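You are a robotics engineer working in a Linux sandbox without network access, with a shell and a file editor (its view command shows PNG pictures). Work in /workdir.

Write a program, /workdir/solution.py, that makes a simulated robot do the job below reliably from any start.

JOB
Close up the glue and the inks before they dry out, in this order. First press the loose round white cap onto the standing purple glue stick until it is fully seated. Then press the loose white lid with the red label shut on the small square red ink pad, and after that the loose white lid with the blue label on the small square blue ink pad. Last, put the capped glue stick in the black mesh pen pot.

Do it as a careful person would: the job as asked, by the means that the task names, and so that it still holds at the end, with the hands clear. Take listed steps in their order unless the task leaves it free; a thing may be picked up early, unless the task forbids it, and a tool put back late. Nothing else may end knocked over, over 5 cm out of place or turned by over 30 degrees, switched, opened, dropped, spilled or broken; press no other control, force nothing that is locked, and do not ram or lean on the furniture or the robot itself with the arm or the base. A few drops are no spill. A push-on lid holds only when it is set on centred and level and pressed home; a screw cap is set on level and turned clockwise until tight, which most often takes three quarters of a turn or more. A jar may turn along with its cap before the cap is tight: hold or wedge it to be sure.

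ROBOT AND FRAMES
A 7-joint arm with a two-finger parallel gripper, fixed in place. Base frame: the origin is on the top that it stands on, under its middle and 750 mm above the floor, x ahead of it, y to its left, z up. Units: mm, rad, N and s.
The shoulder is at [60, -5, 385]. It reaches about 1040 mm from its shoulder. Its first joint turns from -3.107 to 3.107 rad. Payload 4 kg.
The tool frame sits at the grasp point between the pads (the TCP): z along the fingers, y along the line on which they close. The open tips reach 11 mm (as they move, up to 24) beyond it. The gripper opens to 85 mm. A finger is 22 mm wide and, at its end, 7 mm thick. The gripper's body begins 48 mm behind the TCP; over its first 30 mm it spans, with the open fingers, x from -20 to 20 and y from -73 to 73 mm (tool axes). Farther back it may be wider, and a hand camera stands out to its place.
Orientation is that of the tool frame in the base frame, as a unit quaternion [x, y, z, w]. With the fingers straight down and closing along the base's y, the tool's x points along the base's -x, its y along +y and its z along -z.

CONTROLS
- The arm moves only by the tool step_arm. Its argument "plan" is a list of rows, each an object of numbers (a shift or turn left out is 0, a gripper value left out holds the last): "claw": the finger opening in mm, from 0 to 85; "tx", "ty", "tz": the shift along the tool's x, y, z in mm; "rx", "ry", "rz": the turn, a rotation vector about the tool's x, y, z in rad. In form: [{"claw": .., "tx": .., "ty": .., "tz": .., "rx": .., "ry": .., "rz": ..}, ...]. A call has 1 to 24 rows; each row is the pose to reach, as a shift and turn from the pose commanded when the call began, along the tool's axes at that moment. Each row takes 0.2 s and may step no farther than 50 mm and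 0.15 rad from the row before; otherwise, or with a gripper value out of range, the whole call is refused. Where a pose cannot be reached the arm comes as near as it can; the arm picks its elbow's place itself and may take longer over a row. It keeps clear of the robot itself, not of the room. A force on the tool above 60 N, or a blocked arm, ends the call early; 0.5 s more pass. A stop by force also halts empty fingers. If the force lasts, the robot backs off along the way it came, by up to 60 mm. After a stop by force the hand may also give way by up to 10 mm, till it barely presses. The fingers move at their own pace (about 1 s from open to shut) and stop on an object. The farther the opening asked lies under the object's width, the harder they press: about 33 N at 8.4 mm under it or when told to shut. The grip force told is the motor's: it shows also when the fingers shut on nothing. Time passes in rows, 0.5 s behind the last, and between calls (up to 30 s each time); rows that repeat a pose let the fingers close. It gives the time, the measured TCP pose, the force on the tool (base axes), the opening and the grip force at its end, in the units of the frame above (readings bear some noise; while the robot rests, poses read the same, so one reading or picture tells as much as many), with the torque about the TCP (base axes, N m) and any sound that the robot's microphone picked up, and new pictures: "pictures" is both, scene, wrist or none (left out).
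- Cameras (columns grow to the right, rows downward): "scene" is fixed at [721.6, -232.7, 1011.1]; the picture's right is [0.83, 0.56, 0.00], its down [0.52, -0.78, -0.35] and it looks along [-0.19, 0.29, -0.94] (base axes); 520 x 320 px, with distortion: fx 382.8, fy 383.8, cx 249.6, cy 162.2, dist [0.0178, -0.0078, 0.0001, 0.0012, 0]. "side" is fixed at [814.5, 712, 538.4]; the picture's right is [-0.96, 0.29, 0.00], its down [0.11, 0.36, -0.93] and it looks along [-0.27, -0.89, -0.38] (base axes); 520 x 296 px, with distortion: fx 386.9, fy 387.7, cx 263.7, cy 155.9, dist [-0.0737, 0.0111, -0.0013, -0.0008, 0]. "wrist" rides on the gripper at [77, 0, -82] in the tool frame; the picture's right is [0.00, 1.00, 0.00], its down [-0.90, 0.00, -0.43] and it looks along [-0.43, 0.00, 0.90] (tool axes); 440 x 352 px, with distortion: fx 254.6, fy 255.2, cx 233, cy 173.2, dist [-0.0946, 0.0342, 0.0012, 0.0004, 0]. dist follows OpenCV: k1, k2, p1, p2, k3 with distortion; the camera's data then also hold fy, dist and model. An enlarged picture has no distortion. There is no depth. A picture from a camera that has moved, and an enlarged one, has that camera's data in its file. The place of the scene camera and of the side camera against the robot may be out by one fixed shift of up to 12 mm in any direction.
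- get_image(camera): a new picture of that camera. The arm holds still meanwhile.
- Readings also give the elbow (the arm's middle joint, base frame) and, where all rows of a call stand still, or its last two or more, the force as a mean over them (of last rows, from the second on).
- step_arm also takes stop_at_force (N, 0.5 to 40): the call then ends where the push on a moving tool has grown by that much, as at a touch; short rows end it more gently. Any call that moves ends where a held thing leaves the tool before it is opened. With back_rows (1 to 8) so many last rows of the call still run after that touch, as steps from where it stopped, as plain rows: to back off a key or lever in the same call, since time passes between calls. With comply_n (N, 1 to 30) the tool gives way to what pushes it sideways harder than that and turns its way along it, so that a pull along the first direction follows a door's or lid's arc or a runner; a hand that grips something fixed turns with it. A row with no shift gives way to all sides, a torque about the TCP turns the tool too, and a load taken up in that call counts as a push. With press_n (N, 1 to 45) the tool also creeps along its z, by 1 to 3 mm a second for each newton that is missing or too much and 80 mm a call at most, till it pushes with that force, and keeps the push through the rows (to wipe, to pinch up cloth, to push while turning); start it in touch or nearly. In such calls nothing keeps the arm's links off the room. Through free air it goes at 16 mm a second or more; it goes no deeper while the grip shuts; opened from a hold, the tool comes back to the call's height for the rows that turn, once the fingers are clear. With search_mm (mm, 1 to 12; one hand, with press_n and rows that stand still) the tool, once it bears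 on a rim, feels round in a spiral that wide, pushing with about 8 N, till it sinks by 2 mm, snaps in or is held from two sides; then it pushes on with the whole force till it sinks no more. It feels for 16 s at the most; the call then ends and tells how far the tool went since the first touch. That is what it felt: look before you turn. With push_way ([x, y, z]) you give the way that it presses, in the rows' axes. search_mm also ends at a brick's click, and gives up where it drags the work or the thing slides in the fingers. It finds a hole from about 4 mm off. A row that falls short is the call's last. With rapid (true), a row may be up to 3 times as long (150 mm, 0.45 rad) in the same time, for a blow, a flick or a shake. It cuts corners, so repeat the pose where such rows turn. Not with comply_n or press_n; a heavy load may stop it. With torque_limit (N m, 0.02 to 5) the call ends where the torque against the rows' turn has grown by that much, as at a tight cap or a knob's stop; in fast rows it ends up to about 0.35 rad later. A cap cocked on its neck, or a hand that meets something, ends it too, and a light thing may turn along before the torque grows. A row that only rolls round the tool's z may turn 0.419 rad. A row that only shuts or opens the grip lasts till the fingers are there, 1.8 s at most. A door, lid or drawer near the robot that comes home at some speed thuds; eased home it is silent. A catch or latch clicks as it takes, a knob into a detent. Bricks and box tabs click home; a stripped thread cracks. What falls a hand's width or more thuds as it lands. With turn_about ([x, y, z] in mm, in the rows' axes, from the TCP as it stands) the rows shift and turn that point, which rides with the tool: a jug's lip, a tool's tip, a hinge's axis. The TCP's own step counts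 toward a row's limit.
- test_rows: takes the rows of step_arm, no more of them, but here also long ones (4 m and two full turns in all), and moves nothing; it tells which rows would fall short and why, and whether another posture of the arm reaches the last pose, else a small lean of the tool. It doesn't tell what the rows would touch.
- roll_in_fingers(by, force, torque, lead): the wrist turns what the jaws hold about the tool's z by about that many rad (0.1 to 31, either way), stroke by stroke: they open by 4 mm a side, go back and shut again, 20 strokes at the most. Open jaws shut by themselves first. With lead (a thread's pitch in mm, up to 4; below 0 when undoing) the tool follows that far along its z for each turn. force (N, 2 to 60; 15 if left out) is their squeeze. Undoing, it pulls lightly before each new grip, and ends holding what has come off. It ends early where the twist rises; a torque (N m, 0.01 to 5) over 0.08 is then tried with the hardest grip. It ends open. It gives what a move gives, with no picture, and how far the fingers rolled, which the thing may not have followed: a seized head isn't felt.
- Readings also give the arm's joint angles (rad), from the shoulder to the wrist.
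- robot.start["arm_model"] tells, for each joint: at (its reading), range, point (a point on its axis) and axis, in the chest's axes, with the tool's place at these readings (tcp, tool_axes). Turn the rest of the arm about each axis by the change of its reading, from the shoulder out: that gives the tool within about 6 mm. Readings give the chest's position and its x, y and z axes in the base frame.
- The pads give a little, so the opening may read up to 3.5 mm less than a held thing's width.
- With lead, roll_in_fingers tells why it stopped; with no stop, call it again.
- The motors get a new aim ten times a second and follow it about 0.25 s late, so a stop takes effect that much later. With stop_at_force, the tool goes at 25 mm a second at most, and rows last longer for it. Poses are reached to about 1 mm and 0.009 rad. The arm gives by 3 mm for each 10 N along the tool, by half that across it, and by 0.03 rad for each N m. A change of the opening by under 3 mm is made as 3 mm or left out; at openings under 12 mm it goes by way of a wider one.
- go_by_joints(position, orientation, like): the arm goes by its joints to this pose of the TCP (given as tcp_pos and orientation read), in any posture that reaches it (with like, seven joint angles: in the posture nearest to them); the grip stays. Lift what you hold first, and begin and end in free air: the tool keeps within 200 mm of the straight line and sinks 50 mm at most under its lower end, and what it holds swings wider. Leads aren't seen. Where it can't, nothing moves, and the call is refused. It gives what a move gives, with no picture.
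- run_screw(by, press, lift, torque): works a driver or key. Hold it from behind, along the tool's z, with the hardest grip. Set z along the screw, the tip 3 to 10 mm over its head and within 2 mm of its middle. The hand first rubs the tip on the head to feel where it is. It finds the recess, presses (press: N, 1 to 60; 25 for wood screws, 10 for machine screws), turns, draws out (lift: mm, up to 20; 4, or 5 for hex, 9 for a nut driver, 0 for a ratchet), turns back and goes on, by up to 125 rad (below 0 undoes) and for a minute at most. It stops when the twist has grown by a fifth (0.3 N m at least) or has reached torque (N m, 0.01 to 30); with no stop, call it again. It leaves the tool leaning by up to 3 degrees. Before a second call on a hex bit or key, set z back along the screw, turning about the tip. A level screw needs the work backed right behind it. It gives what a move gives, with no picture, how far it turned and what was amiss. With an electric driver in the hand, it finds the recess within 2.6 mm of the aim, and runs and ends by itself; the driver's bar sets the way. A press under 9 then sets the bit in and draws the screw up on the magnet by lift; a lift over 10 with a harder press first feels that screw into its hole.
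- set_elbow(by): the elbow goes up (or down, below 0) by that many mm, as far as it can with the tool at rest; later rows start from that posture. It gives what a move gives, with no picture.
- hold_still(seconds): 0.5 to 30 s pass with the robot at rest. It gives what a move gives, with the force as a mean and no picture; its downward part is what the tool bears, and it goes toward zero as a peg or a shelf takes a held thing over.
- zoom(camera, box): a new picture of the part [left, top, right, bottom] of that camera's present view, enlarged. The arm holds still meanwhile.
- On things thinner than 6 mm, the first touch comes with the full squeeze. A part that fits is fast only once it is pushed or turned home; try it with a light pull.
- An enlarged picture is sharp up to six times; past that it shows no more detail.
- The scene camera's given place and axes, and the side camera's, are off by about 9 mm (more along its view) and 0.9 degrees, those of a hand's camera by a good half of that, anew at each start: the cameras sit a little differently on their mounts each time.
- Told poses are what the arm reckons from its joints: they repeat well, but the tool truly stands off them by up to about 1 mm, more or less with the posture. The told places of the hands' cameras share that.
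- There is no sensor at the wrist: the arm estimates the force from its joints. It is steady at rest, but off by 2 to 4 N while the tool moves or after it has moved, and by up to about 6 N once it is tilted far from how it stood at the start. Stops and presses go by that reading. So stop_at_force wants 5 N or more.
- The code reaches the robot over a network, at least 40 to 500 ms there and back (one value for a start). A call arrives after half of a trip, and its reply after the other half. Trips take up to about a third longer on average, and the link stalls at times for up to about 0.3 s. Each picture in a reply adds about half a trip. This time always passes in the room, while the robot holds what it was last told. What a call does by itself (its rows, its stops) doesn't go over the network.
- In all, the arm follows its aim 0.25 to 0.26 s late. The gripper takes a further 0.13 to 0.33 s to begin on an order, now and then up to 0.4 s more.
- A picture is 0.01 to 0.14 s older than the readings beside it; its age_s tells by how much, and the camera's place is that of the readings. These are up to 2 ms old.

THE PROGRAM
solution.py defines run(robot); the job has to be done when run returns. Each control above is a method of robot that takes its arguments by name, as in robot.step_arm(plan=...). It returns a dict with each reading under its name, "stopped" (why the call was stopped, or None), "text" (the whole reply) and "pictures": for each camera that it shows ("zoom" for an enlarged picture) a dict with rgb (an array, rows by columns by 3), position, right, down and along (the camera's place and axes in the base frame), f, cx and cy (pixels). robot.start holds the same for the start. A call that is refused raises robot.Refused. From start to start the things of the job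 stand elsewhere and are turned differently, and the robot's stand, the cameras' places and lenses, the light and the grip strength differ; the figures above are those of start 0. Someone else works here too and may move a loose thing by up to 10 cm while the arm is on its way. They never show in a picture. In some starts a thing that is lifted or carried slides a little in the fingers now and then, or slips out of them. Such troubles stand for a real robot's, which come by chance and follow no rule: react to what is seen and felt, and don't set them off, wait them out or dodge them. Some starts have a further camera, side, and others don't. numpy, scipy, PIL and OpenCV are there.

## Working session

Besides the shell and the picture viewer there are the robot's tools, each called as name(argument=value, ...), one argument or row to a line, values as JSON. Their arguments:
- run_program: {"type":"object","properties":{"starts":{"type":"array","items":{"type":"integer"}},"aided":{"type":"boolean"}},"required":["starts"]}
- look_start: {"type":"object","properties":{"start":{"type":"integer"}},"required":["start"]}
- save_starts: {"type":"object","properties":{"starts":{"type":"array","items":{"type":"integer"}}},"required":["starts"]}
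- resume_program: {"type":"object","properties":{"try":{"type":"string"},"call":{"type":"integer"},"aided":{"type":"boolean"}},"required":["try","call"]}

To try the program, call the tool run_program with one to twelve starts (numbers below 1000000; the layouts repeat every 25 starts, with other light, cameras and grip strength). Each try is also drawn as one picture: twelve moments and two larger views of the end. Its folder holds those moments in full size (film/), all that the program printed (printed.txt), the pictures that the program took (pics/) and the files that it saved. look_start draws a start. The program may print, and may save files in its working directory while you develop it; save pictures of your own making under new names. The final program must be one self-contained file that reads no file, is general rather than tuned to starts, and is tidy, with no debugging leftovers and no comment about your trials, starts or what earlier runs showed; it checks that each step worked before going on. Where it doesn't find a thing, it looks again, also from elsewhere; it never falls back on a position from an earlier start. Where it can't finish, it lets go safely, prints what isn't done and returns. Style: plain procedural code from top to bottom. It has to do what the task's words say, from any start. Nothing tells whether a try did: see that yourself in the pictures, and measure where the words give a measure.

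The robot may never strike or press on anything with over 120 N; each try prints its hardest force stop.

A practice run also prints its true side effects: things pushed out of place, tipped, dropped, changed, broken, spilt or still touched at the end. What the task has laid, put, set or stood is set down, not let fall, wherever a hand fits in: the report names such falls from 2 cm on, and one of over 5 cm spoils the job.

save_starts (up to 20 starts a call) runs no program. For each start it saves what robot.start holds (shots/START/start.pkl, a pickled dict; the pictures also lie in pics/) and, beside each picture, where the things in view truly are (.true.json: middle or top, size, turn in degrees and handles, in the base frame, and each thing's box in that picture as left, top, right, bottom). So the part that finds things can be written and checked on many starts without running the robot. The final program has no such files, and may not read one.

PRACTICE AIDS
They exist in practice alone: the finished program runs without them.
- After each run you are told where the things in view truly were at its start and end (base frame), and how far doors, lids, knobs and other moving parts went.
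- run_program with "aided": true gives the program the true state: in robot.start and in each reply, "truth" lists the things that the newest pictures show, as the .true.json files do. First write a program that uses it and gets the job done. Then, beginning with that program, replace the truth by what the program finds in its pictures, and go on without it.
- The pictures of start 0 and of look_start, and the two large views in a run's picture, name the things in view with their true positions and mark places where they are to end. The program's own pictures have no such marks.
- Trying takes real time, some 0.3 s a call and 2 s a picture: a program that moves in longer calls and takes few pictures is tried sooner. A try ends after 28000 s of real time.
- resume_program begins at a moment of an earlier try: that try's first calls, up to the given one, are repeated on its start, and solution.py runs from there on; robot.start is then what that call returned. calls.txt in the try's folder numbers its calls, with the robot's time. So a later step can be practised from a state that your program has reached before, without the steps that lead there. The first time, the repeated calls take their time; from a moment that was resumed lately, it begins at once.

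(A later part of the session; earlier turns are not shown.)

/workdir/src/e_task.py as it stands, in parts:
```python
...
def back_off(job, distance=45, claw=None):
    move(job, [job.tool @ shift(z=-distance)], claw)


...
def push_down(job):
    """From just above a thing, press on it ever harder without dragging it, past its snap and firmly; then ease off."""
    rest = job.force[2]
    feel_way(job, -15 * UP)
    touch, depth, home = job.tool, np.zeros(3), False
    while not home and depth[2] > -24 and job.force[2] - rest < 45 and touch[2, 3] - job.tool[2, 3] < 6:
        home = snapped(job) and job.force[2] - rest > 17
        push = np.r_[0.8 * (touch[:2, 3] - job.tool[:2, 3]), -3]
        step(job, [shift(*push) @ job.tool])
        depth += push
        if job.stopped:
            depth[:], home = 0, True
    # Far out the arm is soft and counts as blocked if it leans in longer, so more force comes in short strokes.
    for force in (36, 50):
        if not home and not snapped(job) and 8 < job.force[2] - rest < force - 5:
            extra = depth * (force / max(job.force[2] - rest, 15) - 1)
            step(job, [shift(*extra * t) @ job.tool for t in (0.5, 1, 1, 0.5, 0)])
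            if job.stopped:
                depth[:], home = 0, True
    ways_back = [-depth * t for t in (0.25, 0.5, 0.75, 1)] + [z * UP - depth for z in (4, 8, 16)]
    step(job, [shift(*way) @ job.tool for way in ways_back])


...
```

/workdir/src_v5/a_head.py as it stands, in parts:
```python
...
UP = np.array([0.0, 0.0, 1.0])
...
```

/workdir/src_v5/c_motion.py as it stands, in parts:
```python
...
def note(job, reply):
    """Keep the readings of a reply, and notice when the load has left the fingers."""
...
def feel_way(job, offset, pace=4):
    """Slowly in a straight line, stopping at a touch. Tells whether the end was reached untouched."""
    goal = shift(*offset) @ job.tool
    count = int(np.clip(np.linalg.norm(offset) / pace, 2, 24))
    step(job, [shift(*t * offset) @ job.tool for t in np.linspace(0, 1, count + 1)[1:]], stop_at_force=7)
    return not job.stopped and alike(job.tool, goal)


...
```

```bash
cd /workdir && cat src/a_head.py src/c_motion.py
```

```text
"""Cap the glue stick, shut the red and the blue ink pad, and put the stick in the pen pot.

The fixed cameras tell roughly where things are. The hand camera, calibrated on the fingers,
then fits a model of each thing to the edges in its picture, on the table and in the grip.
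Poses are 4 x 4 matrices in the base frame; lengths are in mm, forces in N.
"""
from itertools import product
from types import SimpleNamespace

import cv2
import numpy as np
from scipy.ndimage import maximum_filter, maximum_filter1d
from scipy.spatial.distance import cdist
from scipy.spatial.transform import Rotation

UP = np.array([0.0, 0.0, 1.0])


# ---------------------------------------------------------------- poses

def pose(position, axes=np.eye(3)):
    result = np.eye(4)
    result[:3, :3], result[:3, 3] = axes, position
    return result


def shift(x=0.0, y=0.0, z=0.0):
    return pose([x, y, z])


def turn(x=0.0, y=0.0, z=0.0):
    return pose([0, 0, 0], cv2.Rodrigues(np.array([x, y, z], float))[0])


def inverse(frame):
    return pose(-frame[:3, :3].T @ frame[:3, 3], frame[:3, :3].T)


def carry_points(frame, points):
    return np.asarray(points, float) @ frame[:3, :3].T + frame[:3, 3]


def nudged(frame, step, pivot):
    """The frame shifted by step[:3] and turned by step[3:] about a point, along the base's axes."""
    return shift(*(pivot + step[:3])) @ turn(*step[3:]) @ shift(*-pivot) @ frame


def rotation_vector(frame):
    return Rotation.from_matrix(frame[:3, :3]).as_rotvec()


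def yaw_of(frame):
    return np.arctan2(frame[1, 0], frame[0, 0])


def is_upright(frame):
    return frame[2, 2] > 0.75


def unit(vectors):
    return vectors / np.maximum(np.linalg.norm(vectors, axis=-1, keepdims=True), 1e-9)


def ramp(value, low, high):
    return np.clip((value - low) / (high - low), 0, 1)


def apart(a, b):
    """Distance between two poses over the table."""
    return np.linalg.norm(a[:2, 3] - b[:2, 3])


# ---------------------------------------------------------------- the things

def round_levels(*levels):
    return [(radius, radius, height) for radius, height in levels]


# A shape is a stack of rounded squares (half width, corner radius, height) over its foot.
# A hollow is the same, from its mouth inward.
LID = [(25, 8.1, 0), (25, 8.1, 10.5), (23.5, 6.6, 12)]
LID_HOLLOW = [(22.6, 5.7, 0), (22.6, 5.7, 10)]
LABEL = [(-18.95, -18.95, 12.17), (18.95, -18.95, 12.17), (18.95, -2.27, 12.17), (-18.95, -2.27, 12.17)]
PAD = [(25, 8.1, 1.2), (25, 8.1, 11), (24.45, 7.5, 12), (21.05, 4.6, 12), (20.55, 4.6, 15.3),
       (18, 3.1, 15.3), (18, 3.1, 18.95), (17, 2.2, 20)]
CAP = round_levels((12.48, 0), (12.48, 28), (11.46, 29))
CAP_HOLLOW = round_levels((10.8, 0), (10.8, 27))
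BARREL = round_levels((12, 0), (12, 9.6), (12.43, 9.6), (12.43, 68))
STICK = BARREL + round_levels((9.74, 68), (9.74, 81.9), (8.37, 81.9), (8.2, 86.9))
CAPPED = BARREL + round_levels((12.48, 96), (11.46, 97))
POT = round_levels((39.9, 1), (41.1, 96.2))
POT_HOLLOW = round_levels((38.2, 96.5), (38.3, 89), (38.2, 4.2))

UPRIGHT, ON_SIDE, UPSIDE_DOWN = np.eye(4), turn(x=np.pi / 2), turn(x=np.pi)


def thing(shape, hollow, hold, good, *looks):
    """Hold is the height to grip it at, good the least score that counts as seeing it.

    A look is a way it may rest, the colour that marks it then, that colour's middle and size,
    and the turn in degrees after which it looks the same. The first look is the upright one.
    Sag is the room kept under it in case it slides down in the fingers.
    """
    return SimpleNamespace(shape=shape, hollow=hollow, hold=hold, good=good, looks=looks, colour=looks[0][1],
                           round=shape[0][0] == shape[0][1], width=2 * max(shape)[0],
                           height=shape[-1][2], sag=shape[-1][2] / 6)


def glue_stick(shape, hold):
    return thing(shape, [], hold, 0.44, (UPRIGHT, "purple", (0, 0, 50), 28, 1),
                 (ON_SIDE, "purple", (0, 0, 36), 36, 360))


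def lid(colour):
    return thing(LID, LID_HOLLOW, 6, 0.54, (UPRIGHT, colour, (0, -10.6, 12), 26, 360),
                 (UPSIDE_DOWN, "bright", (0, 0, 6), 48, 90))


def pad(colour):
    return thing(PAD, [], None, 0.38, (UPRIGHT, colour, (0, 0, 12), 50, 90))


THINGS = {
    "cap": thing(CAP, CAP_HOLLOW, 15, 0.62, (UPRIGHT, "bright", (0, 0, 29), 23, 1),
                 (ON_SIDE, "bright", (0, 0, 14), 26, 360),
                 (UPSIDE_DOWN, "bright", (0, 0, 8), 26, 1), (UPSIDE_DOWN, "dim", (0, 0, 0), 22, 1)),
    "stick": glue_stick(STICK, 52),
    "capped stick": glue_stick(CAPPED, 83),
    "red lid": lid("red"),
    "blue lid": lid("blue"),
    "red pad": pad("red"),
    "blue pad": pad("blue"),
    "pot": thing(POT, POT_HOLLOW, 86, 0.37, (UPRIGHT, "dark", (0, 0, 30), 80, 1)),
}

# What each loose thing goes on or in; the height of its foot when it is home and just before
# it enters the fit; and how closely it has to be centred there.
HOME = {
    "cap": SimpleNamespace(base="stick", seat=68, entry=84.5, slack=0.35),
    "red lid": SimpleNamespace(base="red pad", seat=12, entry=18.5, slack=0.5),
    "blue lid": SimpleNamespace(base="blue pad", seat=12, entry=18.5, slack=0.5),
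    "capped stick": SimpleNamespace(base="pot", seat=4, entry=100, slack=3),
}


# ---------------------------------------------------------------- the arm and the room

SHOULDER = np.array([60.0, 0.0, 385.0])
UPPER_ARM, FOREARM, WRIST_TO_TCP = 420.8, 314.3, 309.5
BASE_PLATE = np.array([[-125.0, -160.0, 0.0], [135.0, 215.0, 105.0]])
COLUMNS = [(60, 0, 70), (-60, 160, 45)]
FINGERS_DOWN = turn(x=np.pi)
TRAVEL_HEIGHT, CARRY_HEIGHT = 122, 30


def bearing(point):
    return np.arctan2(point[1] - SHOULDER[1], point[0] - SHOULDER[0])


def hand_axes(heading, lean):
    """Fingers down with the camera toward the heading, then the fingers swung that way by the lean."""
    return turn(z=heading) @ FINGERS_DOWN @ turn(y=lean)


def fingertip(width):
    """How far the tips reach beyond the TCP at this opening."""
    return np.sqrt(57.15 ** 2 - (width / 2 - 5.6) ** 2) - 32.85


def hand_balls(width):
    """Balls (x, y, z, radius) that cover the hand in the tool frame; the first twelve are the fingers."""
    y, tip = width / 2, fingertip(width)
    finger = [(x, y + out, tip - back, radius) for x in (-5.5, 5.5)
              for out, back, radius in ((4, 5.5, 5.5), (7, 14, 6.5), (7, 27, 7))]
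    links = [(0, y + 12, tip - 48, 18), (0, y + 25, tip - 48, 13), (0, y / 2 + 38, -55, 16), (0, 56, -80, 17),
             (0, 15, -66, 21), (62, 25, -178, 30), (84, 30, -96, 26)]
    body = [(0, 0, -110, 42), (0, 0, -150, 43), (0, 0, -195, 47), (0, 0, -250, 50), (0, 0, -310, 58), (84, 0, -96, 30)]
    mirror = [1, -1, 1, 1]
    return np.vstack([finger, np.multiply(finger, mirror), links, np.multiply(links, mirror), body])


def skin(name):
    """Points all over the sides and the top of a thing."""
    shape, top = THINGS[name].shape, THINGS[name].height
    points = [ring(*max(shape)[:2], z)[0][::1 if shape is POT else 3] for z in np.linspace(0, top, int(top / 12) + 2)]
    return np.vstack(points + ([] if shape is POT else [[top * UP]]))


def obstacles(job, *ignored):
    far_away = np.full((1, 3), 1e4)
    return np.vstack([far_away] + [carry_points(frame, skin(name))
                                   for name, frame in job.places.items() if name not in ignored])


def clearance(tool, width, points):
    """The hand's least gap to the points, the robot's base and the table, which only the fingers may skim."""
    balls = hand_balls(width)
    centres, radii = carry_points(tool, balls[:, :3]), balls[:, 3]
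    gaps = [cdist(centres, points).min(1), np.linalg.norm(centres - np.clip(centres, *BASE_PLATE), axis=1)]
    gaps += [np.linalg.norm(centres[:, :2] - (x, y), axis=1) - radius for x, y, radius in COLUMNS]
    heights = centres[:, 2] - radii
    return min((np.min(gaps, axis=0) - radii).min(), heights[12:].min() - 8) if heights.min() > -0.5 else 0


def rise_needed(job, tool, floor, points):
    """How far the hand and its load must rise to be above the floor height and above all that is near."""
    balls = hand_balls(min(job.width, 85))
    if job.held:
        load = carry_points(job.grip, skin(job.held))
        balls = np.vstack([balls, np.column_stack([load, np.full(len(load), THINGS[job.held].sag)])])
    centres, radii = carry_points(tool, balls[:, :3]), balls[:, 3]
    near = cdist(centres[:, :2], points[:, :2]) < radii[:, None] + 25
    near_plate = np.linalg.norm((centres - np.clip(centres, *BASE_PLATE))[:, :2], axis=1) < radii + 20
    tops = np.maximum((near * points[:, 2]).max(1), near_plate * BASE_PLATE[1, 2])
    return (np.maximum(tops + 11, floor) - centres[:, 2] + radii).max()


def raised(job, tool):
    """The pose lifted until the hand and its load pass over everything on the table."""
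    return shift(z=max(0.0, rise_needed(job, tool, TRAVEL_HEIGHT, obstacles(job)))) @ tool


def swing_and_twist(tool):
    """The hand's lean and its roll, counted from fingers down with the camera away from the robot."""
    relative = inverse(hand_axes(bearing(tool[:3, 3]), 0)) @ tool
    lean = np.arccos(np.clip(relative[2, 2], -1, 1))
    swing = unit(np.cross(UP, relative[:3, 2])) * lean
    rest = inverse(turn(*swing)) @ relative
    return swing, np.arctan2(rest[1, 0], rest[0, 0])


def posture(tool):
    """Joint angles for a tool pose, with the elbow up."""
    wrist = tool[:3, 3] - WRIST_TO_TCP * tool[:3, 2] - SHOULDER
    elbow = np.arccos(np.clip((wrist @ wrist - UPPER_ARM ** 2 - FOREARM ** 2) / (2 * UPPER_ARM * FOREARM), -1, 1))
    swing = np.arctan2(wrist[1], wrist[0])
    shoulder = (np.arctan2(np.hypot(*wrist[:2]), wrist[2])
                - np.arctan2(FOREARM * np.sin(elbow), UPPER_ARM + FOREARM * np.cos(elbow)))
    hand = inverse(turn(z=swing) @ turn(y=shoulder + elbow)) @ tool @ turn(z=np.pi)
    side = 1 if hand[0, 2] > 0 else -1
    return np.array([swing, shoulder, 0.0, elbow, -np.arctan2(side * hand[1, 2], side * hand[0, 2]),
                     side * np.arccos(np.clip(hand[2, 2], -1, 1)), -np.arctan2(side * hand[2, 1], -side * hand[2, 0])])


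def strain(tool, width, points):
    """How awkward a tool pose is; infinite where it is out of reach or would collide."""
    stretch = np.linalg.norm(tool[:3, 3] - WRIST_TO_TCP * tool[:3, 2] - SHOULDER)
    if not 252 < stretch < 730:
        return np.inf
    swing, twist = swing_and_twist(tool)
    joints = posture(tool)
    if abs(twist) > 2.9 or abs(joints[5]) > 1.95 or abs(joints[6]) > 2.95:
        return np.inf
    gap = clearance(tool, width, points)
    if gap < 2:
        return np.inf
    return (3 * np.linalg.norm(swing) + 0.4 * twist ** 2 + 4 * ramp(stretch, 700, 730) ** 2
            + 2 * ramp(stretch, 290, 252) + 8 * ramp(gap, 24, 2) ** 2)


def cheapest_first(options):
    return sorted((option for option in options if option[0] < np.inf), key=lambda option: option[0])


# ---------------------------------------------------------------- moving

def note(job, reply):
    """Keep the readings of a reply, and notice when the load has left the fingers."""
    job.tool = pose(reply["tcp_pos"], Rotation.from_quat(reply["orientation"]).as_matrix())
    job.width = reply["grip_width"]
    job.force = np.array(reply["contact_force"], float)
    job.joints = reply["joint angles"]
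    job.stopped = reply["stopped"]
    job.sounds += " ".join(row for row in reply["text"].splitlines() if row.startswith("heard"))
    if job.held and job.width < job.held_width - 5:
        print(f"The {job.held} has slipped out of the fingers.")
        frame = job.tool @ job.grip
        job.places[job.held] = shift(*middle(job.held, frame)[:2]) @ turn(z=yaw_of(frame))
        job.tumbled.add(job.held)
        job.held = None


def step(job, poses, claw=None, **options):
    """One call of rows through these poses, taken as steps from where the tool is."""
    plan = []
    for tool in poses:
        relative = inverse(job.tool) @ tool
        values = np.r_[relative[:3, 3], rotation_vector(relative)].tolist()
        row = dict(zip(("tx", "ty", "tz", "rx", "ry", "rz"), values))
        plan.append(row if claw is None else {**row, "claw": float(claw)})
    note(job, job.robot.step_arm(plan=plan, **options))


def set_fingers(job, width):
    note(job, job.robot.step_arm(plan=[{"claw": float(width)}]))


def route(start, goal, pace):
    """Poses in a line from start to goal, bent round the robot's column, with the wrist clear of its stops."""
    ends = [np.hstack([tool[:3, 3], *swing_and_twist(tool)]) for tool in (start, goal)]
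    way = np.linspace(*ends, 60)
    reach = np.linalg.norm(way[:, :2] - SHOULDER[:2], axis=1, keepdims=True)
    way[:, :2] = SHOULDER[:2] + (way[:, :2] - SHOULDER[:2]) * np.maximum(1, min(320, *reach[[0, -1], 0]) / reach)
    change = np.diff(way, axis=0)
    turning = np.linalg.norm(change[:, 3:6], axis=1) + np.abs(change[:, 6]) + np.abs(np.diff(bearing(way.T)))
    rows = np.r_[0, np.cumsum(np.maximum(np.linalg.norm(change[:, :3], axis=1) / pace, turning / 0.135) + 1e-6)]
    marks = np.linspace(0, rows[-1], int(np.ceil(rows[-1])) + 1)[1:]
    return [shift(*at[:3]) @ hand_axes(bearing(at), 0) @ turn(*at[3:6]) @ turn(z=at[6])
            for at in np.column_stack([np.interp(marks, rows, column) for column in way.T])]


def alike(a, b, slack=4):
    miss = inverse(a) @ b
    return np.linalg.norm(miss[:3, 3]) < slack and np.linalg.norm(rotation_vector(miss)) < 0.04


def move(job, goals, claw=None):
    """Through free air by way of the goals. Tells whether the last one was reached."""
    pace = 33 if job.held else 45
    for _ in range(8):
        poses, start, done = [], job.tool, 0
        for goal in goals:
            poses, start = poses + route(start, goal, pace), goal
            done += len(poses) <= 24
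        step(job, poses[:24], claw)
        if job.stopped or len(poses) <= 24:
            break
        goals = goals[done:]
    return not job.stopped and alike(job.tool, goals[-1])


def feel_way(job, offset, pace=4):
    """Slowly in a straight line, stopping at a touch. Tells whether the end was reached untouched."""
    goal = shift(*offset) @ job.tool
    count = int(np.clip(np.linalg.norm(offset) / pace, 2, 24))
    step(job, [shift(*t * offset) @ job.tool for t in np.linspace(0, 1, count + 1)[1:]], stop_at_force=7)
    return not job.stopped and alike(job.tool, goal)


def low_route(job, goal):
    """Poses that carry the load just above the table, round tall things or else over them."""
    points, direct = obstacles(job), route(job.tool, goal, 20)
    halfway = direct[len(direct) // 2]
    on_table = np.array(job.spots + [frame[:2, 3] for frame in job.places.values()]) - halfway[:2, 3]
    options = []
    for detour in [(0, 0)] + [110 * unit(way) for way in on_table if np.linalg.norm(way) > 110]:
        via = shift(*detour) @ halfway
        poses = [job.tool] + route(job.tool, via, 20) + route(via, goal, 20)
        needed = np.array([tool[2, 3] + rise_needed(job, tool, CARRY_HEIGHT, points) for tool in poses])
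        needed[[0, -1]] = np.maximum(needed[[0, -1]], [job.tool[2, 3], goal[2, 3]])
        steps = np.abs(np.subtract.outer(*[np.arange(len(poses))] * 2))
        heights = (needed - 25 * np.maximum(steps - 1, 0)).max(1)
        options.append((heights.sum(), [shift(z=z - tool[2, 3]) @ tool for z, tool in zip(heights, poses)]))
    return cheapest_first(options)[0][1]


def travel(job, goal, claw=None):
    """Up, across and down to a pose. Tells whether it was reached."""
    if job.held and (move(job, low_route(job, goal) + [goal]) or job.stopped):
        return not job.stopped
    start, above = raised(job, job.tool), raised(job, goal)
    if not alike(job.tool, start) and not move(job, [start]) and job.stopped:
        return False
    arrived = move(job, [above], claw)
    if job.stopped:
        return False
    if abs(job.joints[2]) > 0.4:
        note(job, job.robot.set_elbow(by=200))
    if (not arrived or np.abs(job.joints - posture(above)).max() > 1.9) and not go_by_joints(job, above):
        return False
    return alike(job.tool, goal) or move(job, [goal], claw)


def go_by_joints(job, goal):
    """To a high pose in the arm's plain posture. Tells whether it was reached."""
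    move(job, [shift(z=50) @ raised(job, job.tool)])
    high = shift(z=50) @ goal
    try:
        note(job, job.robot.go_by_joints(position=high[:3, 3].tolist(), like=posture(high).tolist(),
                                         orientation=Rotation.from_matrix(high[:3, :3]).as_quat().tolist()))
    except job.robot.Refused:
        pass
    return move(job, [goal])
```

```bash
cd /workdir && ls runs | tail -30; ls runs/038_start17; sed -n 125,150p runs/038_start17/calls.txt | cut -c1-400; cat q6.py; cat build.sh; cat src/z_debug.py
```

```text
035_start77
035_start83
035_start87
036_start56
036_start77
036_start83
036_start86
036_start87
037_start102
037_start64
037_start78
037_start80
038_start15
038_start16
038_start17
038_start18
038_start19
038_start20
038_start21
038_start22
038_start23
038_start24
039_start17
040_start17
041_start17
042_start17
043_start17
044_start17
045_start17
046_start17
calls.txt
film
film.png
pics
printed.txt
solution.py
125 127.1 s step_arm
126 127.1 s zoom
127 128.5 s step_arm
128 130.5 s step_arm
129 132.0 s step_arm
130 133.0 s step_arm
131 133.1 s zoom
132 134.2 s step_arm
133 135.7 s step_arm
134 136.8 s step_arm
135 138.6 s step_arm
136 140.0 s step_arm
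137 140.7 s step_arm
138 141.5 s step_arm
139 142.2 s step_arm
140 143.0 s step_arm
141 143.7 s step_arm
142 145.7 s step_arm
143 146.6 s step_arm
144 146.7 s zoom
145 147.7 s step_arm
146 150.2 s step_arm
147 150.2 s get_image
148 150.4 s zoom
149 152.9 s step_arm
150 153.0 s get_image
import re,glob,numpy as np
rows=[]
for f in sorted(glob.glob("runs/0[1-3]*/out.txt")):
    t=open(f).read()
    for m in re.finditer(r"((?:.*\n){5})\s*press_home (.*)\n((?:.*\n)*?)\s*-> press_home (\w+)",t):
        steps=re.findall(r"step (\{.*?\}) \[(.*?)\] F \[(.*?)\] (heard: snap)?",m[3])
        if not steps: continue
        z=[float(s[1].split()[2]) for s in steps]; F=[float(s[2].split()[2]) for s in steps]
        k=next((i for i,s in enumerate(steps) if s[3]),None)
        pre="heard: snap" in m[1] and "stop_at_force" in m[1]
        if k is None: continue
        rows.append((f[5:-8],m[2],k,pre,F[k-1] if k else None,F[k],round(z[max(k-1,0)]-z[k],1),round(z[0]-min(z),1),len(z)))
print(len(rows))
for r in rows:
    if r[2]<=1 or r[6]<0.6: print(r)
for n in ("cap","red lid","blue lid"):
    v=[r[4] for r in rows if r[1]==n and r[4] is not None]; print(n,np.percentile(v,[0,10,25,50,75,90,100]))
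cat src/a_head.py src/b_vision.py src/c_motion.py src/d_look.py src/e_task.py "$@" > solution.py
python3 -c "import ast;ast.parse(open('solution.py').read())"


# ---- development recorder
import pickle, time as _time
np.set_printoptions(suppress=True, linewidth=200, precision=2)
LOG, OUT, DEPTH, LEVEL, JOINTS = [], [], [0], [0], []
def say(*a): OUT.append("  " * LEVEL[0] + " ".join(str(x) for x in a))
def fr(f): return "None" if f is None else f"{f[:3, 3].round(1)} up{f[2, 2]:.2f} yaw{np.degrees(yaw_of(f)):.0f}"
def lean_of(t):
    s, w = swing_and_twist(t); return f"swing{np.degrees(s[:2]).round()} twist{np.degrees(w):.0f}"
_make_view, _fit, _run, _recognise, _step, _note = make_view, fit, run, recognise, step, note

def make_view(picture, camera):
    view = _make_view(picture, camera)
    view.picture = picture
    return view

def _pack(view):
    if not hasattr(view, "packed") or view.packed_free is not view.free:
        view.packed_free = view.free
        p = dict(view.picture); p["rgb"] = cv2.imencode(".png", np.asarray(p["rgb"], np.uint8))[1]
        view.packed = dict(picture=p, camera=view.camera.copy(), free=np.packbits(view.free > 0.5), shape=view.free.shape, tool=getattr(view, "tool", None))
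    return view.packed

def fit(name, guesses, view, *a, **k):
    r = _fit(name, guesses, view, *a, **k)
    if not DEPTH[0]:
        LOG.append(dict(kind="fit", name=name, guesses=guesses, view=_pack(view), args=a, kw=k, result=r))
        say(f"#{len(LOG) - 1} fit {name} {'W' if hasattr(view, 'tool') else 'F'} {r[1]:.2f} c{colour_match(name, r[0], view):.2f} {fr(r[0])}")
    return r

def recognise(name, view, *a, **k):
    DEPTH[0] += 1
    r = _recognise(name, view, *a, **k)
    DEPTH[0] -= 1
    LOG.append(dict(kind="rec", name=name, view=_pack(view), args=a, kw=k, result=r))
    if a[1] < 1000 and a[1] != 120: say(f"#{len(LOG) - 1} rec {name}", *[f"| {s:.2f} {fr(f)}" for f, s in r[:2]])
    return r

def step(job, poses, claw=None, **options):
    _step(job, poses, claw, **options)
    JOINTS.append(f"{len(OUT)} {job.tool[:3, 3]} {lean_of(job.tool)} {np.array(job.joints)} | {posture(job.tool)} {job.held or ''}")
    if options or job.stopped or job.force[2] > 8:
        say("step", {k: v for k, v in options.items() if k != "push_way"}, job.tool[:3, 3], "F", job.force, job.sounds, (job.stopped or "")[:100])

def _wrap(fname, before=None, after=None):
    f = globals()[fname]
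    def g(job, *a, **k):
        say(fname, before(job, *a) if before else " ".join(x for x in a if isinstance(x, str)))
        LEVEL[0] += 1
        try: r = f(job, *a, **k)
        finally: LEVEL[0] -= 1
        if after: say(" ->", fname, after(job, r, *a))
        return r
    globals()[fname] = g

for _n in ("visit", "search", "stick_in_pot", "close", "stow_stick", "press_home", "turn_over", "set_on_base"):
    _wrap(_n, after=lambda job, r, *a: r)
_wrap("set_aside"); _wrap("let_go"); _wrap("go_by_joints", lambda job, g: f"{job.joints} {fr(job.tool)} {fr(g)}", lambda job, r, *a: r)
_wrap("calibrate", after=lambda job, r: f"{r:.2f} {job.mount[:3, 3]}")
_wrap("take", lambda job, n, t, w: f"{n} {fr(t)} {lean_of(t)} w{w}", lambda job, r, *a: f"{r} {job.width}")
_wrap("put_down", lambda job, f: fr(f) + (" " + lean_of(f @ inverse(job.grip)) if f is not None else ""))
_wrap("line_up", lambda job, g, s: (job.tool[:3, 3] - g[:3, 3]), lambda job, r, g, s: job.tool[:3, 3] - g[:3, 3])
_wrap("aim_at_base", after=lambda job, r: fr(r) + (" " + lean_of(r) if r is not None else ""))
_mg = measure_grip
def measure_grip(job):
    g = job.grip; r = _mg(job); c = job.grip @ inverse(g)
    say("grip", r, job.grip[:3, 3] - g[:3, 3], np.degrees(rotation_vector(c)).round(1), job.width)
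    return r

def run(robot):
    gbj = robot.go_by_joints
    def spy(**k):
        try: return gbj(**k)
        except robot.Refused as e:
            say("REFUSED", e); raise
    robot.go_by_joints = spy
    try:
        _run(robot)
    finally:
        pickle.dump(LOG, open("log.pkl", "wb"))
        open("joints.txt", "w").write("\n".join(JOINTS) + "\n")
        open("out.txt", "w").write("\n".join(OUT) + "\n")
```

```bash
cd /workdir && cat src/d_look.py
```

```text
# ---------------------------------------------------------------- looking

LOOKOUTS = [shift(*SHOULDER[:2]) @ turn(z=way) @ shift(460, 0, 320) @ hand_axes(0, 0.6)
            for way in (-0.8, 0.8, 0, -1.5, 1.4)]
MOUNT_LEEWAY = np.diag(np.array([2, 2, 2, 0.008, 0.008, 0.008]) ** 2)
# Compared with a cap in the grip, the stick's neck looks this much too far toward the hand camera's side.
NECK_BIAS = 0.55


def snap(job, camera, box=None):
    """A new view from a camera, enlarged if a box is given, without what the hand hides."""
    if box is None:
        picture = job.robot.get_image(camera=camera)["pictures"][camera]
    else:
        picture = job.robot.zoom(camera=camera, box=[int(value) for value in box])["pictures"]["zoom"]
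    if camera != "wrist":
        return make_view(picture, camera_pose(picture))
    tool = camera_pose(picture) @ inverse(job.told_mount)
    view = make_view(picture, tool @ job.mount)
    view.tool = tool
    y, tip = job.width / 2, fingertip(job.width)
    for side in (-1, 1):
        for x, ys, zs in ((11.3, (y - 0.4, y + 7), (tip + 0.3, tip - 38)), (8, (y, y + 15), (tip - 5, tip - 38)),
                          (19, (y + 2, y + 36), (tip - 33, tip - 62))):
            hide(view, carry_points(tool, [(a, side * b, c) for a in (-x, x) for b in ys for c in zs]))
    hide(view, carry_points(tool, [(a, b, c) for a in (-21, 21) for b in (-45, 45) for c in (-47, -62)]))
    return view


def hide_load(job, view):
    if job.held and hasattr(view, "tool"):
        hide(view, carry_points(view.tool @ job.grip, 1.06 * rings(THINGS[job.held].shape) - 0.5 * UP))
    return view


def hide_others(job, view, name):
    """Leave out of a hand camera's view the things whose places are known, but for one."""
    view = SimpleNamespace(**{**vars(view), "free": view.free.copy()})
    for other, frame in job.places.items():
        if hasattr(view, "tool") and other != name and other not in job.tumbled:
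            hide(view, bulk(other, frame))
    return view


def zoom_on(job, camera, points, margin):
    """An enlarged view that holds the points with a margin in mm round them."""
    whole = job.lenses[camera]
    if camera == "wrist":
        whole.camera = job.tool @ job.mount
    size = np.array(whole.free.shape[::-1])
    pixels = project(whole, points)
    low, high = np.clip(pixels.min(0), 0, size), np.clip(pixels.max(0), 0, size)
    share = (high - low + 2 * margin * pixels_per_mm(whole, np.mean(points, axis=0))) / size
    half = size * np.clip(share.max(), 1 / 6, 0.98) / 2
    centre = np.clip((low + high) / 2, half, size - half)
    return snap(job, camera, np.r_[centre - half, centre + half])


def finger_edges(width):
    y, tip = width / 2 - 0.07, fingertip(width)
    root = tip - 37.35
    edges = []
    for s in (-1, 1):
        edges += [line((10.95, s * (y + 1.57), root + 2), (10.95, s * (y + 1.57), tip - 7), 14),
                  line((10.95, s * (y + 6.58), root + 2), (10.95, s * (y + 6.58), tip - 7), 14),
                  line((10.95, s * (y + 2.3), root), (10.95, s * (y + 5.9), root), 8),
                  line((9.7, s * (y + 0.8), tip - 1.57), (9.7, s * (y + 5.8), tip - 1.57), 8),
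                  line((-10.97, s * y, root + 2), (-10.97, s * y, tip - 8), 14),
                  line((-5, s * y, tip), (5, s * y, tip), 8)]
    return [np.vstack(parts) for parts in zip(*edges)]


def finger_view(job, sides, margin):
    """An enlarged view of one finger or both, in the tool frame."""
    edges = finger_edges(job.width)
    view = zoom_on(job, "wrist", carry_points(job.tool, edges[0][np.isin(np.sign(edges[0][:, 1]), sides)]), margin)
    view.camera, view.edges = job.mount, edges
    view.free[:] = 1
    return view


def shifted_fingers(error, view):
    return carry_points(error, view.edges[0]), view.edges[1] @ error[:3, :3].T


def calibrate(job):
    """Find how the hand camera really sits, from the edges of the fingers. Tells whether they fit."""
    job.mount, tcp = job.told_mount, np.zeros(3)
    set_fingers(job, 30)
    note(job, job.robot.hold_still(seconds=0.5))
    both = finger_view(job, (-1, 1), 10)
    fits = []
    for depth in range(-21, 22, 3):
        error = shift(*depth * job.mount[:3, 2])
        error = shift(*best_shift(both, shifted_fingers(error, both), tcp, job.mount[:3, :2].T, 12)[0]) @ error
        fits.append(refine([both], shifted_fingers, error, tcp, MOUNT_LEEWAY))
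    job.mount = both.camera = inverse(best_first(fits)[0][0]) @ job.mount
    set_fingers(job, 85)
    note(job, job.robot.hold_still(seconds=0.5))
    views = [both, finger_view(job, (-1,), 4), finger_view(job, (1,), 4)]
    error = np.eye(4)
    for _ in range(3):
        error, support = refine(views, shifted_fingers, error, tcp, MOUNT_LEEWAY)
    job.mount = inverse(error) @ job.mount
    return support


def over_base(job, name, frame, distance):
    return name in HOME and HOME[name].base in job.places and apart(frame, job.places[HOME[name].base]) < distance


def neighbours(job, name, frame):
    return [other for other, place in job.places.items()
            if other != name and apart(frame, place) < (THINGS[name].width + THINGS[other].width) / 2 + 10]


def perches(job, name, guess):
    """Level poses in which a thing that got loose near the guess would be on a neighbour, or home on its base."""
    if name not in job.tumbled or name not in job.places or apart(guess, job.places[name]) > 30:
        return []
    frame = job.places[name]
    feet = [(*frame[:2, 3], bulk(other, job.places[other])[:, 2].max() - 8) for other in neighbours(job, name, frame)]
    if over_base(job, name, frame, 25):
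        feet.append(carry_points(job.places[HOME[name].base], HOME[name].seat * UP))
    return [shift(*foot) @ turn(z=yaw_of(frame)) for foot in feet]


def inspect(job, name, guess, camera):
    """Fit a thing that rests near the guess in an enlarged picture. Gives its pose and score."""
    tumbled, centre, perched = name in job.tumbled, middle(name, guess), perches(job, name, guess)
    points = np.vstack([bulk(name, frame) for frame in [guess] + perched])
    view = hide_load(job, zoom_on(job, camera, points, 20 if tumbled else 12))
    yaws = (0,) if THINGS[name].round and is_upright(guess) else (0, -0.14, 0.14)
    fits = [fit(name, [nudged(guess, np.r_[0, 0, 0, 0, 0, yaw], centre) for yaw in yaws], view, 8)]
    if name in job.places:
        fits.append(fit(name, [job.places[name]], view, 8, by_colour=0.3))
    if tumbled or best_first(fits)[0][1] < 1.2 * THINGS[name].good:
        fits += recognise(name, hide_others(job, view, name), centre, 40, tumbled)
    frame, score = best_first(fits)[0]
    if tumbled and score < 1.35 * THINGS[name].good:
        ray = view.camera[:3, 3] - frame[:3, 3]
        leaning = [shift(*8 * ray / ray[2]) @ frame] if neighbours(job, name, frame) else []
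        fits += [fit_askew(name, start, view) for start in perched + leaning]
    return best_first(fits)[0]


def same_pose(name, a, b):
    """Whether the outlines of a thing in two poses lie within a few mm of each other."""
    return cdist(bulk(name, a), bulk(name, b)).min(1).max() < 6


def measure(job, name, *guesses):
    """The exact pose of a thing that is at one of the guesses, or None if it is at none."""
    frame, score = best_first(inspect(job, name, guess, "wrist") for guess in guesses)[0]
    if score > 0.4 * THINGS[name].good and not any(same_pose(name, frame, guess) for guess in guesses):
        frame, score = inspect(job, name, frame, "wrist")
    return frame if score > THINGS[name].good else None


def measure_grip(job):
    """Find how the load sits in the fingers. Tells whether it is seen there."""
    sag = THINGS[job.held].sag
    view = zoom_on(job, "wrist", bulk(job.held, job.tool @ job.grip), 6 + sag / 2)
    axes = view.tool[:3, :3]
    pinch = carry_points(view.tool, [0, 0, fingertip(job.width) - 8])
    spread = np.kron(np.eye(2), axes) @ np.diag([2, 0.3, 2, 0.004, 0.02, 0.008])
    fits = []
    for pitches in ([0, -4, 4, -9, 9, -15, 15], [-21, 21, -28, 28, -36, 36, -45, 45]):
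        for slide in (0, sag):
            guesses = [nudged(view.tool @ job.grip, np.r_[-slide * UP, axes[:, 1] * pitch], pinch)
                       for pitch in np.radians(pitches)]
            fits.append(fit(job.held, guesses, view, 10, spread @ spread.T, axes.T[::2], by_colour=0))
        frame, support = best_first(fits)[0]
        if support > 0.65:
            break
    if support > 0.5:
        job.grip = inverse(view.tool) @ frame
    return support > 0.5


def sight_neck(job, frame):
    """The stick's pose, shifted to be truest where the cap goes on, since the camera errs least near the fingers."""
    view = hide_load(job, zoom_on(job, "wrist", bulk("stick", frame), 12))
    leaning, _ = fit("stick", [frame], view, 1, ASKEW, by_colour=0)
    bias = NECK_BIAS * unit(job.tool[:3, 0] * [1, 1, 0])
    miss = carry_points(leaning, 100 * UP) - carry_points(frame, 100 * UP) - bias
    return shift(*np.clip(miss[:2], -1.5, 1.5)) @ frame


def viewpoint(job, point, side):
    """A high tool pose from which the hand camera sees the point at a slant, or None. Side is -1, 0 or 1."""
    sight, points = job.mount @ turn(x=0.3 if job.held else 0.15), obstacles(job)
    sideways = side * turn(z=bearing(point))[:3, 1]
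    options = []
    for heading in bearing(point) + np.radians([0, -40, 40, -80, 80]):
        for lean in np.radians(np.arange(-30, 70, 5)):
            axes = hand_axes(heading, lean)
            camera = axes @ sight
            tool = raised(job, shift(*(point - 290 * camera[:3, 2] - camera[:3, 3])) @ axes)
            slant = 4 * ramp(np.hypot(*camera[:2, 2]), 0.33, 0.1) + 10 * ramp(camera[:3, 2] @ sideways, 0.4, 0)
            options.append((strain(tool, 85, points) + slant, tool))
    options = cheapest_first(options)
    return options[0][1] if options else None


def visit(job, name, guess, side=0):
    """Look for a thing round the guess with the hand camera, and note where the tall things near it are."""
    tool = viewpoint(job, middle(name, guess), side)
    if tool is None or not travel(job, tool, None if job.held else 85):
        return False
    view = hide_load(job, snap(job, "wrist"))
    for other in ("stick", "capped stick", "pot"):
        if other in job.places and other != name:
            for frame, score in recognise(other, view, job.places[other][:2, 3], 120)[:1]:
                if score > 1.1 * THINGS[other].good and apart(frame, job.places[other]) > 8:
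                    job.places[other] = frame
    tumbled = name in job.tumbled
    found = recognise(name, hide_others(job, view, name), guess[:2, 3], 260 if tumbled else 160, tumbled)
    likely = [frame for frame, score in found[:5] if score > max(0.6 * THINGS[name].good, found[0][1] - 0.2)]
    frame = measure(job, name, *distinct(likely + [guess]))
    if frame is None or sum(other == name and apart(frame, place) < 30 for other, place in job.not_there) > 2:
        return False
    job.places[name] = frame
    return True


def distinct(frames):
    return [frame for k, frame in enumerate(frames) if all(apart(frame, other) > 20 for other in frames[:k])]


def sightings(job, names, camera):
    """For each name, the poses at which a camera's enlarged pictures show the thing, best first."""
    size = np.tile(job.lenses[camera].free.shape[::-1], 2)
    views = [hide_load(job, snap(job, camera, size * [x, y, x + 0.56, y + 0.56])) for x in (0, 0.44) for y in (0, 0.44)]
    seen = {}
    for name in names:
        least, tumbled = 0.75 * THINGS[name].good, name in job.tumbled
        found = best_first(entry for view in views for entry in recognise(name, view, SHOULDER, 1080, tumbled))
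        guesses = distinct([frame for frame, score in found if score > least])[:4]
        checked = best_first(inspect(job, name, guess, camera) for guess in guesses)
        seen[name] = [frame for frame, score in checked if score > least]
    return seen


def search(job, names):
    """Look for things with every camera and with the arm in several places. Tells whether all were found."""
    missing = list(names)
    for lookout in [None] + LOOKOUTS:
        for camera in job.lenses:
            if lookout is not None:
                travel(job, lookout, None if job.held else 85)
            for name, frames in sightings(job, missing, camera).items():
                if any(visit(job, name, frame) for frame in frames):
                    missing.remove(name)
            if not missing:
                return True
    return False


def locate(job, name):
    """Find a thing's exact pose: where it was last seen, also fallen over and from either side, then anywhere."""
    if name in job.places and visit(job, name, job.places[name]):
        return True
    if name not in job.tumbled and len(THINGS[name].looks) > 1:
        job.tumbled.add(name)
        return locate(job, name)
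    if name in job.places and any(visit(job, name, job.places[name], side) for side in (-1, 1)):
        return True
    return search(job, [name])
```

```bash
cd /workdir && cat src/x_diag.py; for i in 039 040 041 042 043 044 045 046; do echo == $i; head -3 runs/${i}_start17/calls.txt | cut -c1-200; cut -c1-220 runs/${i}_start17/printed.txt | head -14; done
```

```text
np.set_printoptions(suppress=True, linewidth=200, precision=2)
def run(robot):
    job = SimpleNamespace(robot=robot, places={}, spots=[], failed=[], not_there=[], tumbled=set(), pot_belongs=None, held=None, sounds="")
    note(job, robot.start)
    note0 = note
    def spy(job, reply):
        note0(job, reply)
        print(job.tool[:3, 3], job.force, job.width, [r for r in reply["text"].splitlines() if r.startswith("heard")], (job.stopped or "")[:50])
    globals()["note"] = spy
    for k in range(7):
        step(job, [shift(z=-3) @ job.tool])
        if job.stopped: break
    step(job, [shift(z=z) @ job.tool for z in (10, 20, 30, 40, 50, 60, 80)])
    lid = shift(671, -184, 13) @ turn(z=np.radians(-4))
    tool = lid @ grasp_pose((0, 0), 0, 0, 50, 3, 10.5)
    move(job, [shift(z=45) @ tool], 66)
    move(job, [tool], 66)
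    set_fingers(job, 41)
    step(job, [shift(z=z) @ job.tool for z in (3, 6, 10, 15, 20, 30, 40)])
    note(job, robot.hold_still(seconds=1))
== 039
1 2.6 s step_arm
2 4.3 s step_arm
3 5.4 s hold_still
time_s: 138.6
tcp_pos: [670.7, -184.4, 60.8]
orientation: [0.989, -0.147, -0.002, 0.0]
contact_force: [-0.5, -1.6, -1.6]
wrist_torque: [0.23, -0.17, 0.11]
grip_width: 0.0
grasp_force: 31.8
joint angles: [-0.382, 1.168, -0.204, 1.04, 0.23, 0.956, -0.129]
elbow: [417.1, -148.9, 550.9]
joints allow a turn about the tool's z of: [3.491, -3.491]
chest position: [0.0, 0.1, 384.8]
chest axes: [[1.0, 0.0, 0.0], [0.0, 1.0, 0.0], [0.0, 0.0, 1.0]]
[('red ink pad', None, [50.0, 50.0, 20.0]), ('red ink pad lid', None, [50.0, 50.0, 12.0])]
[ 671.7 -184.2   49. ] [-1.6 -2.7 -0.4] 0.0 [] stopped in row 3: the force on the tool changed by
== 040
1 2.6 s step_arm
2 4.3 s step_arm
3 5.4 s hold_still
['tcp_pos: [672.2, -184.7, 48.8]', 'contact_force: [-5.5, -0.8, 16.7]', 'grip_width: 0.0'] None
== 041
1 2.6 s step_arm
2 4.3 s step_arm
3 5.4 s hold_still
['tcp_pos: [672.2, -184.7, 48.7]', 'contact_force: [-5.1, -0.8, 20.2]', 'grip_width: 0.0'] None
== 042
1 2.6 s step_arm
2 4.3 s step_arm
3 5.4 s hold_still
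['tcp_pos: [669.8, -183.4, 40.2]', 'contact_force: [-1.7, -1.2, -0.3]', 'grip_width: 50.0', "stopped in row 7: the force on the tool changed by as much as was asked; the commanded pose now lies on the row's line, as far 
== 043
1 2.6 s step_arm
2 4.3 s step_arm
3 5.4 s hold_still
['tcp_pos: [672.1, -184.7, 48.9]', 'contact_force: [-4.8, -1.6, 12.6]', 'grip_width: 0.0'] None
== 044
1 2.6 s step_arm
2 4.3 s step_arm
3 5.4 s hold_still
['tcp_pos: [671.3, -184.5, 49.2]', 'contact_force: [-0.9, -2.2, 0.3]', 'grip_width: 0.0', 'heard: snap', "stopped in row 3: the force on the tool changed by as much as was asked; the commanded pose now lies on the row's 
== 045
1 2.6 s step_arm
2 4.3 s step_arm
3 5.4 s hold_still
['tcp_pos: [672.1, -184.7, 49.0]', 'contact_force: [-3.9, -1.9, 8.8]', 'grip_width: 0.0'] None
== 046
1 2.6 s step_arm
2 4.3 s step_arm
3 5.4 s hold_still
[ 672.4 -184.8   48.7] [-7.4 -0.2 25. ] 0.0 [] 
[ 672.7 -184.9   48.6] [-9.8  0.7 29.8] 0.0 [] 
[ 673.5 -185.1   48.6] [-11.3   1.   34.5] 0.0 [] 
[ 674.  -185.2   48.5] [-12.    1.1  38.1] 0.0 [] 
[ 674.6 -185.7   48.4] [-14.    1.5  43. ] 0.0 [] 
[ 675.1 -185.8   48.4] [-15.2   1.5  47.2] 0.0 [] 
[ 675.2 -185.8   48.6] [-16.4   2.5  51.2] 0.0 [] 
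[ 669.  -183.8   92.7] [-1.8 -1.6 -2.6] 0.0 [] 
[ 671.2 -184.2   81.3] [-0.1 -3.1 -0.8] 46.1 [] 
[ 670.7 -183.8   37.5] [-0.7 -2.  -0.4] 65.9 [] 
[ 671.  -183.9   37.6] [-0.2 -1.7  0.3] 50.0 [] 
[ 671.2 -183.6   78. ] [-1.3 -0.2 -0.6] 50.0 [] 
[ 671.2 -183.7   77.6] [-1.2  0.  -0.8] 50.0 [] 
```

```bash
cd /workdir && python3 - <<'E'
import re
p='src/e_task.py'
s=open(p).read()
s=s.replace('''    """From just above a thing, press on it ever harder without dragging it, past its snap and firmly; then ease off."""
    rest = job.force[2]
    feel_way(job, -15 * UP)
''','''    """Touch a thing softly, press on it ever harder without dragging it, past its snap and firmly; then ease off."""
    rest = job.force[2]
    feel_way(job, -15 * UP, 0.6)
''')
open(p,'w').write(s)
E
cat > src/x_diag.py <<'E'

np.set_printoptions(suppress=True, linewidth=200, precision=2)
def run(robot):
    job = SimpleNamespace(robot=robot, places={}, spots=[], failed=[], not_there=[], tumbled=set(), pot_belongs=None, held=None, sounds="")
    note(job, robot.start)
    note0 = note
    def spy(job, reply):
        note0(job, reply)
        print(job.tool[:3, 3], job.force, job.width, [r for r in reply["text"].splitlines() if r.startswith("heard")], (job.stopped or "")[:50])
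    globals()["note"] = spy
    push_down(job)
    back_off(job, 45, 60)
    robot.get_image(camera="wrist")
E
sh build.sh src/x_diag.py
```

```text
(no output)
```

resume_program(
  try="038_start17",
  call=135,
  aided=true,
)

```text
start 17: the program ran to its end; ended at 150 s after 8 calls; force stops 0; side effects: none; picture: runs/047_start17/film.png
truly, at the start (base frame, mm): purple glue stick middle [831.0, -234.0, 44.0], turned -68.0 degrees; red ink pad middle [670.0, -183.0, 10.0], turned 86.0 degrees; blue ink pad middle [544.0, 7.0, 10.0], turned -151.0 degrees; pen pot middle [811.0, -44.0, 49.0], turned -156.0 degrees; stamp case lid middle [185.0, -369.0, 16.0], turned to -0.0 degrees (shut 0.0, open 178.0); bone stamp middle [227.0, -390.0, 6.0], turned 180.0 degrees; mister pump head middle [25.0, -350.0, 111.0], slid to -0.0 (shut 0.0, open 5.0); bowl stamp middle [185.0, -344.0, 6.0], turned 180.0 degrees; stamp case middle [185.0, -367.0, 5.0], turned 180.0 degrees; black ink pad middle [396.0, -380.0, 11.0], turned 161.0 degrees; black ink pad lid middle [396.0, -380.0, 6.0], turned 161.0 degrees; heart stamp middle [145.0, -388.0, 6.0], turned 180.0 degrees; stamp scrubbing pad middle [190.0, -220.0, 7.0], turned 180.0 degrees; stamp cleaner mister middle [25.0, -350.0, 50.0], turned 180.0 degrees; dog stamp middle [498.0, -372.0, 19.0], turned 180.0 degrees; small acrylic block middle [480.0, -286.0, 12.0], turned -175.0 degrees
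truly, at the end (base frame, mm): purple glue stick middle [831.0, -236.0, 44.0], turned -68.0 degrees; red ink pad middle [671.0, -184.0, 10.0], turned 86.0 degrees; blue ink pad middle [544.0, 7.0, 10.0], turned -151.0 degrees; pen pot middle [811.0, -44.0, 49.0], turned -156.0 degrees; red ink pad lid middle [671.0, -184.0, 18.0], turned 176.0 degrees; white card scrap middle [610.0, -283.0, 0.0], its own corners [[665.0, -242.0, 0.0], [557.0, -241.0, 0.0], [556.0, -325.0, 0.0], [664.0, -326.0, 0.0]], 100% lying open; purple glue stick cap middle [831.0, -236.0, 83.0], turned -178.0 degrees; small acrylic block middle [480.0, -286.0, 12.0], turned -175.0 degrees; dog stamp middle [498.0, -372.0, 19.0], turned 180.0 degrees; large acrylic block middle [497.0, -373.0, 9.0], turned 0.0 degrees; brown ink pad lid middle [662.0, -522.0, 18.0], turned -147.0 degrees; black ink pad middle [396.0, -380.0, 11.0], turned 161.0 degrees; brown ink pad middle [662.0, -522.0, 10.0], turned -147.0 degrees; black ink pad lid middle [396.0, -380.0, 6.0], turned 161.0 degrees; stamping platform lid middle [1040.0, -245.0, 14.0], turned to -0.3 degrees (shut 0.0, open 180.0); woof word stamp middle [1035.0, -265.0, 10.0], turned 0.0 degrees
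truly, parts that move: stamp case lid turns from 0 (shut) to 178 (open) degrees: -0 at the start, -0 to -0 on the way, -0 at the end; mister pump head slides from 0 (shut) to 5 (open) mm: -0 at the start, -0 to -0 on the way, -0 at the end; stamping platform lid turns from 0 (shut) to 180 (open) degrees: -0.3 at the start, -0.3 to -0.3 on the way, -0.3 at the end
[ 672.  -184.4   49. ] [-1.4 -1.1  5.2] 0.0 [] 
[ 672.4 -184.4   48.8] [-2.3 -1.   9.6] 0.0 [] 
[ 672.5 -184.7   48.5] [-4.  -0.3 13.6] 0.0 [] 
[ 672.5 -184.6   47.6] [-4.3  0.1 17. ] 0.0 ['heard: snap'] 
[ 672.7 -184.7   47.6] [-5.7  0.5 20.9] 0.0 [] 
[ 671.  -184.8   61.7] [-1.1 -1.4 -0.6] 0.0 [] 
[ 670.6 -184.   107.2] [-2.3 -2.7 -0.6] 55.2 []
```

```bash
cd /workdir && sh build.sh && diff solution.py final_v1.py; awk 'length>120' solution.py | wc -l; cp solution.py final_v2.py; python3 -m pyflakes solution.py 2>&1 | head
```

```text
1379c1379
<     """Touch a thing softly, press on it ever harder without dragging it, past its snap and firmly; then ease off."""
---
>     """From just above a thing, press on it ever harder without dragging it, past its snap and firmly; then ease off."""
1381c1381
<     feel_way(job, -15 * UP, 0.6)
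---
>     feel_way(job, -15 * UP)
0
python3.13: No module named pyflakes
```

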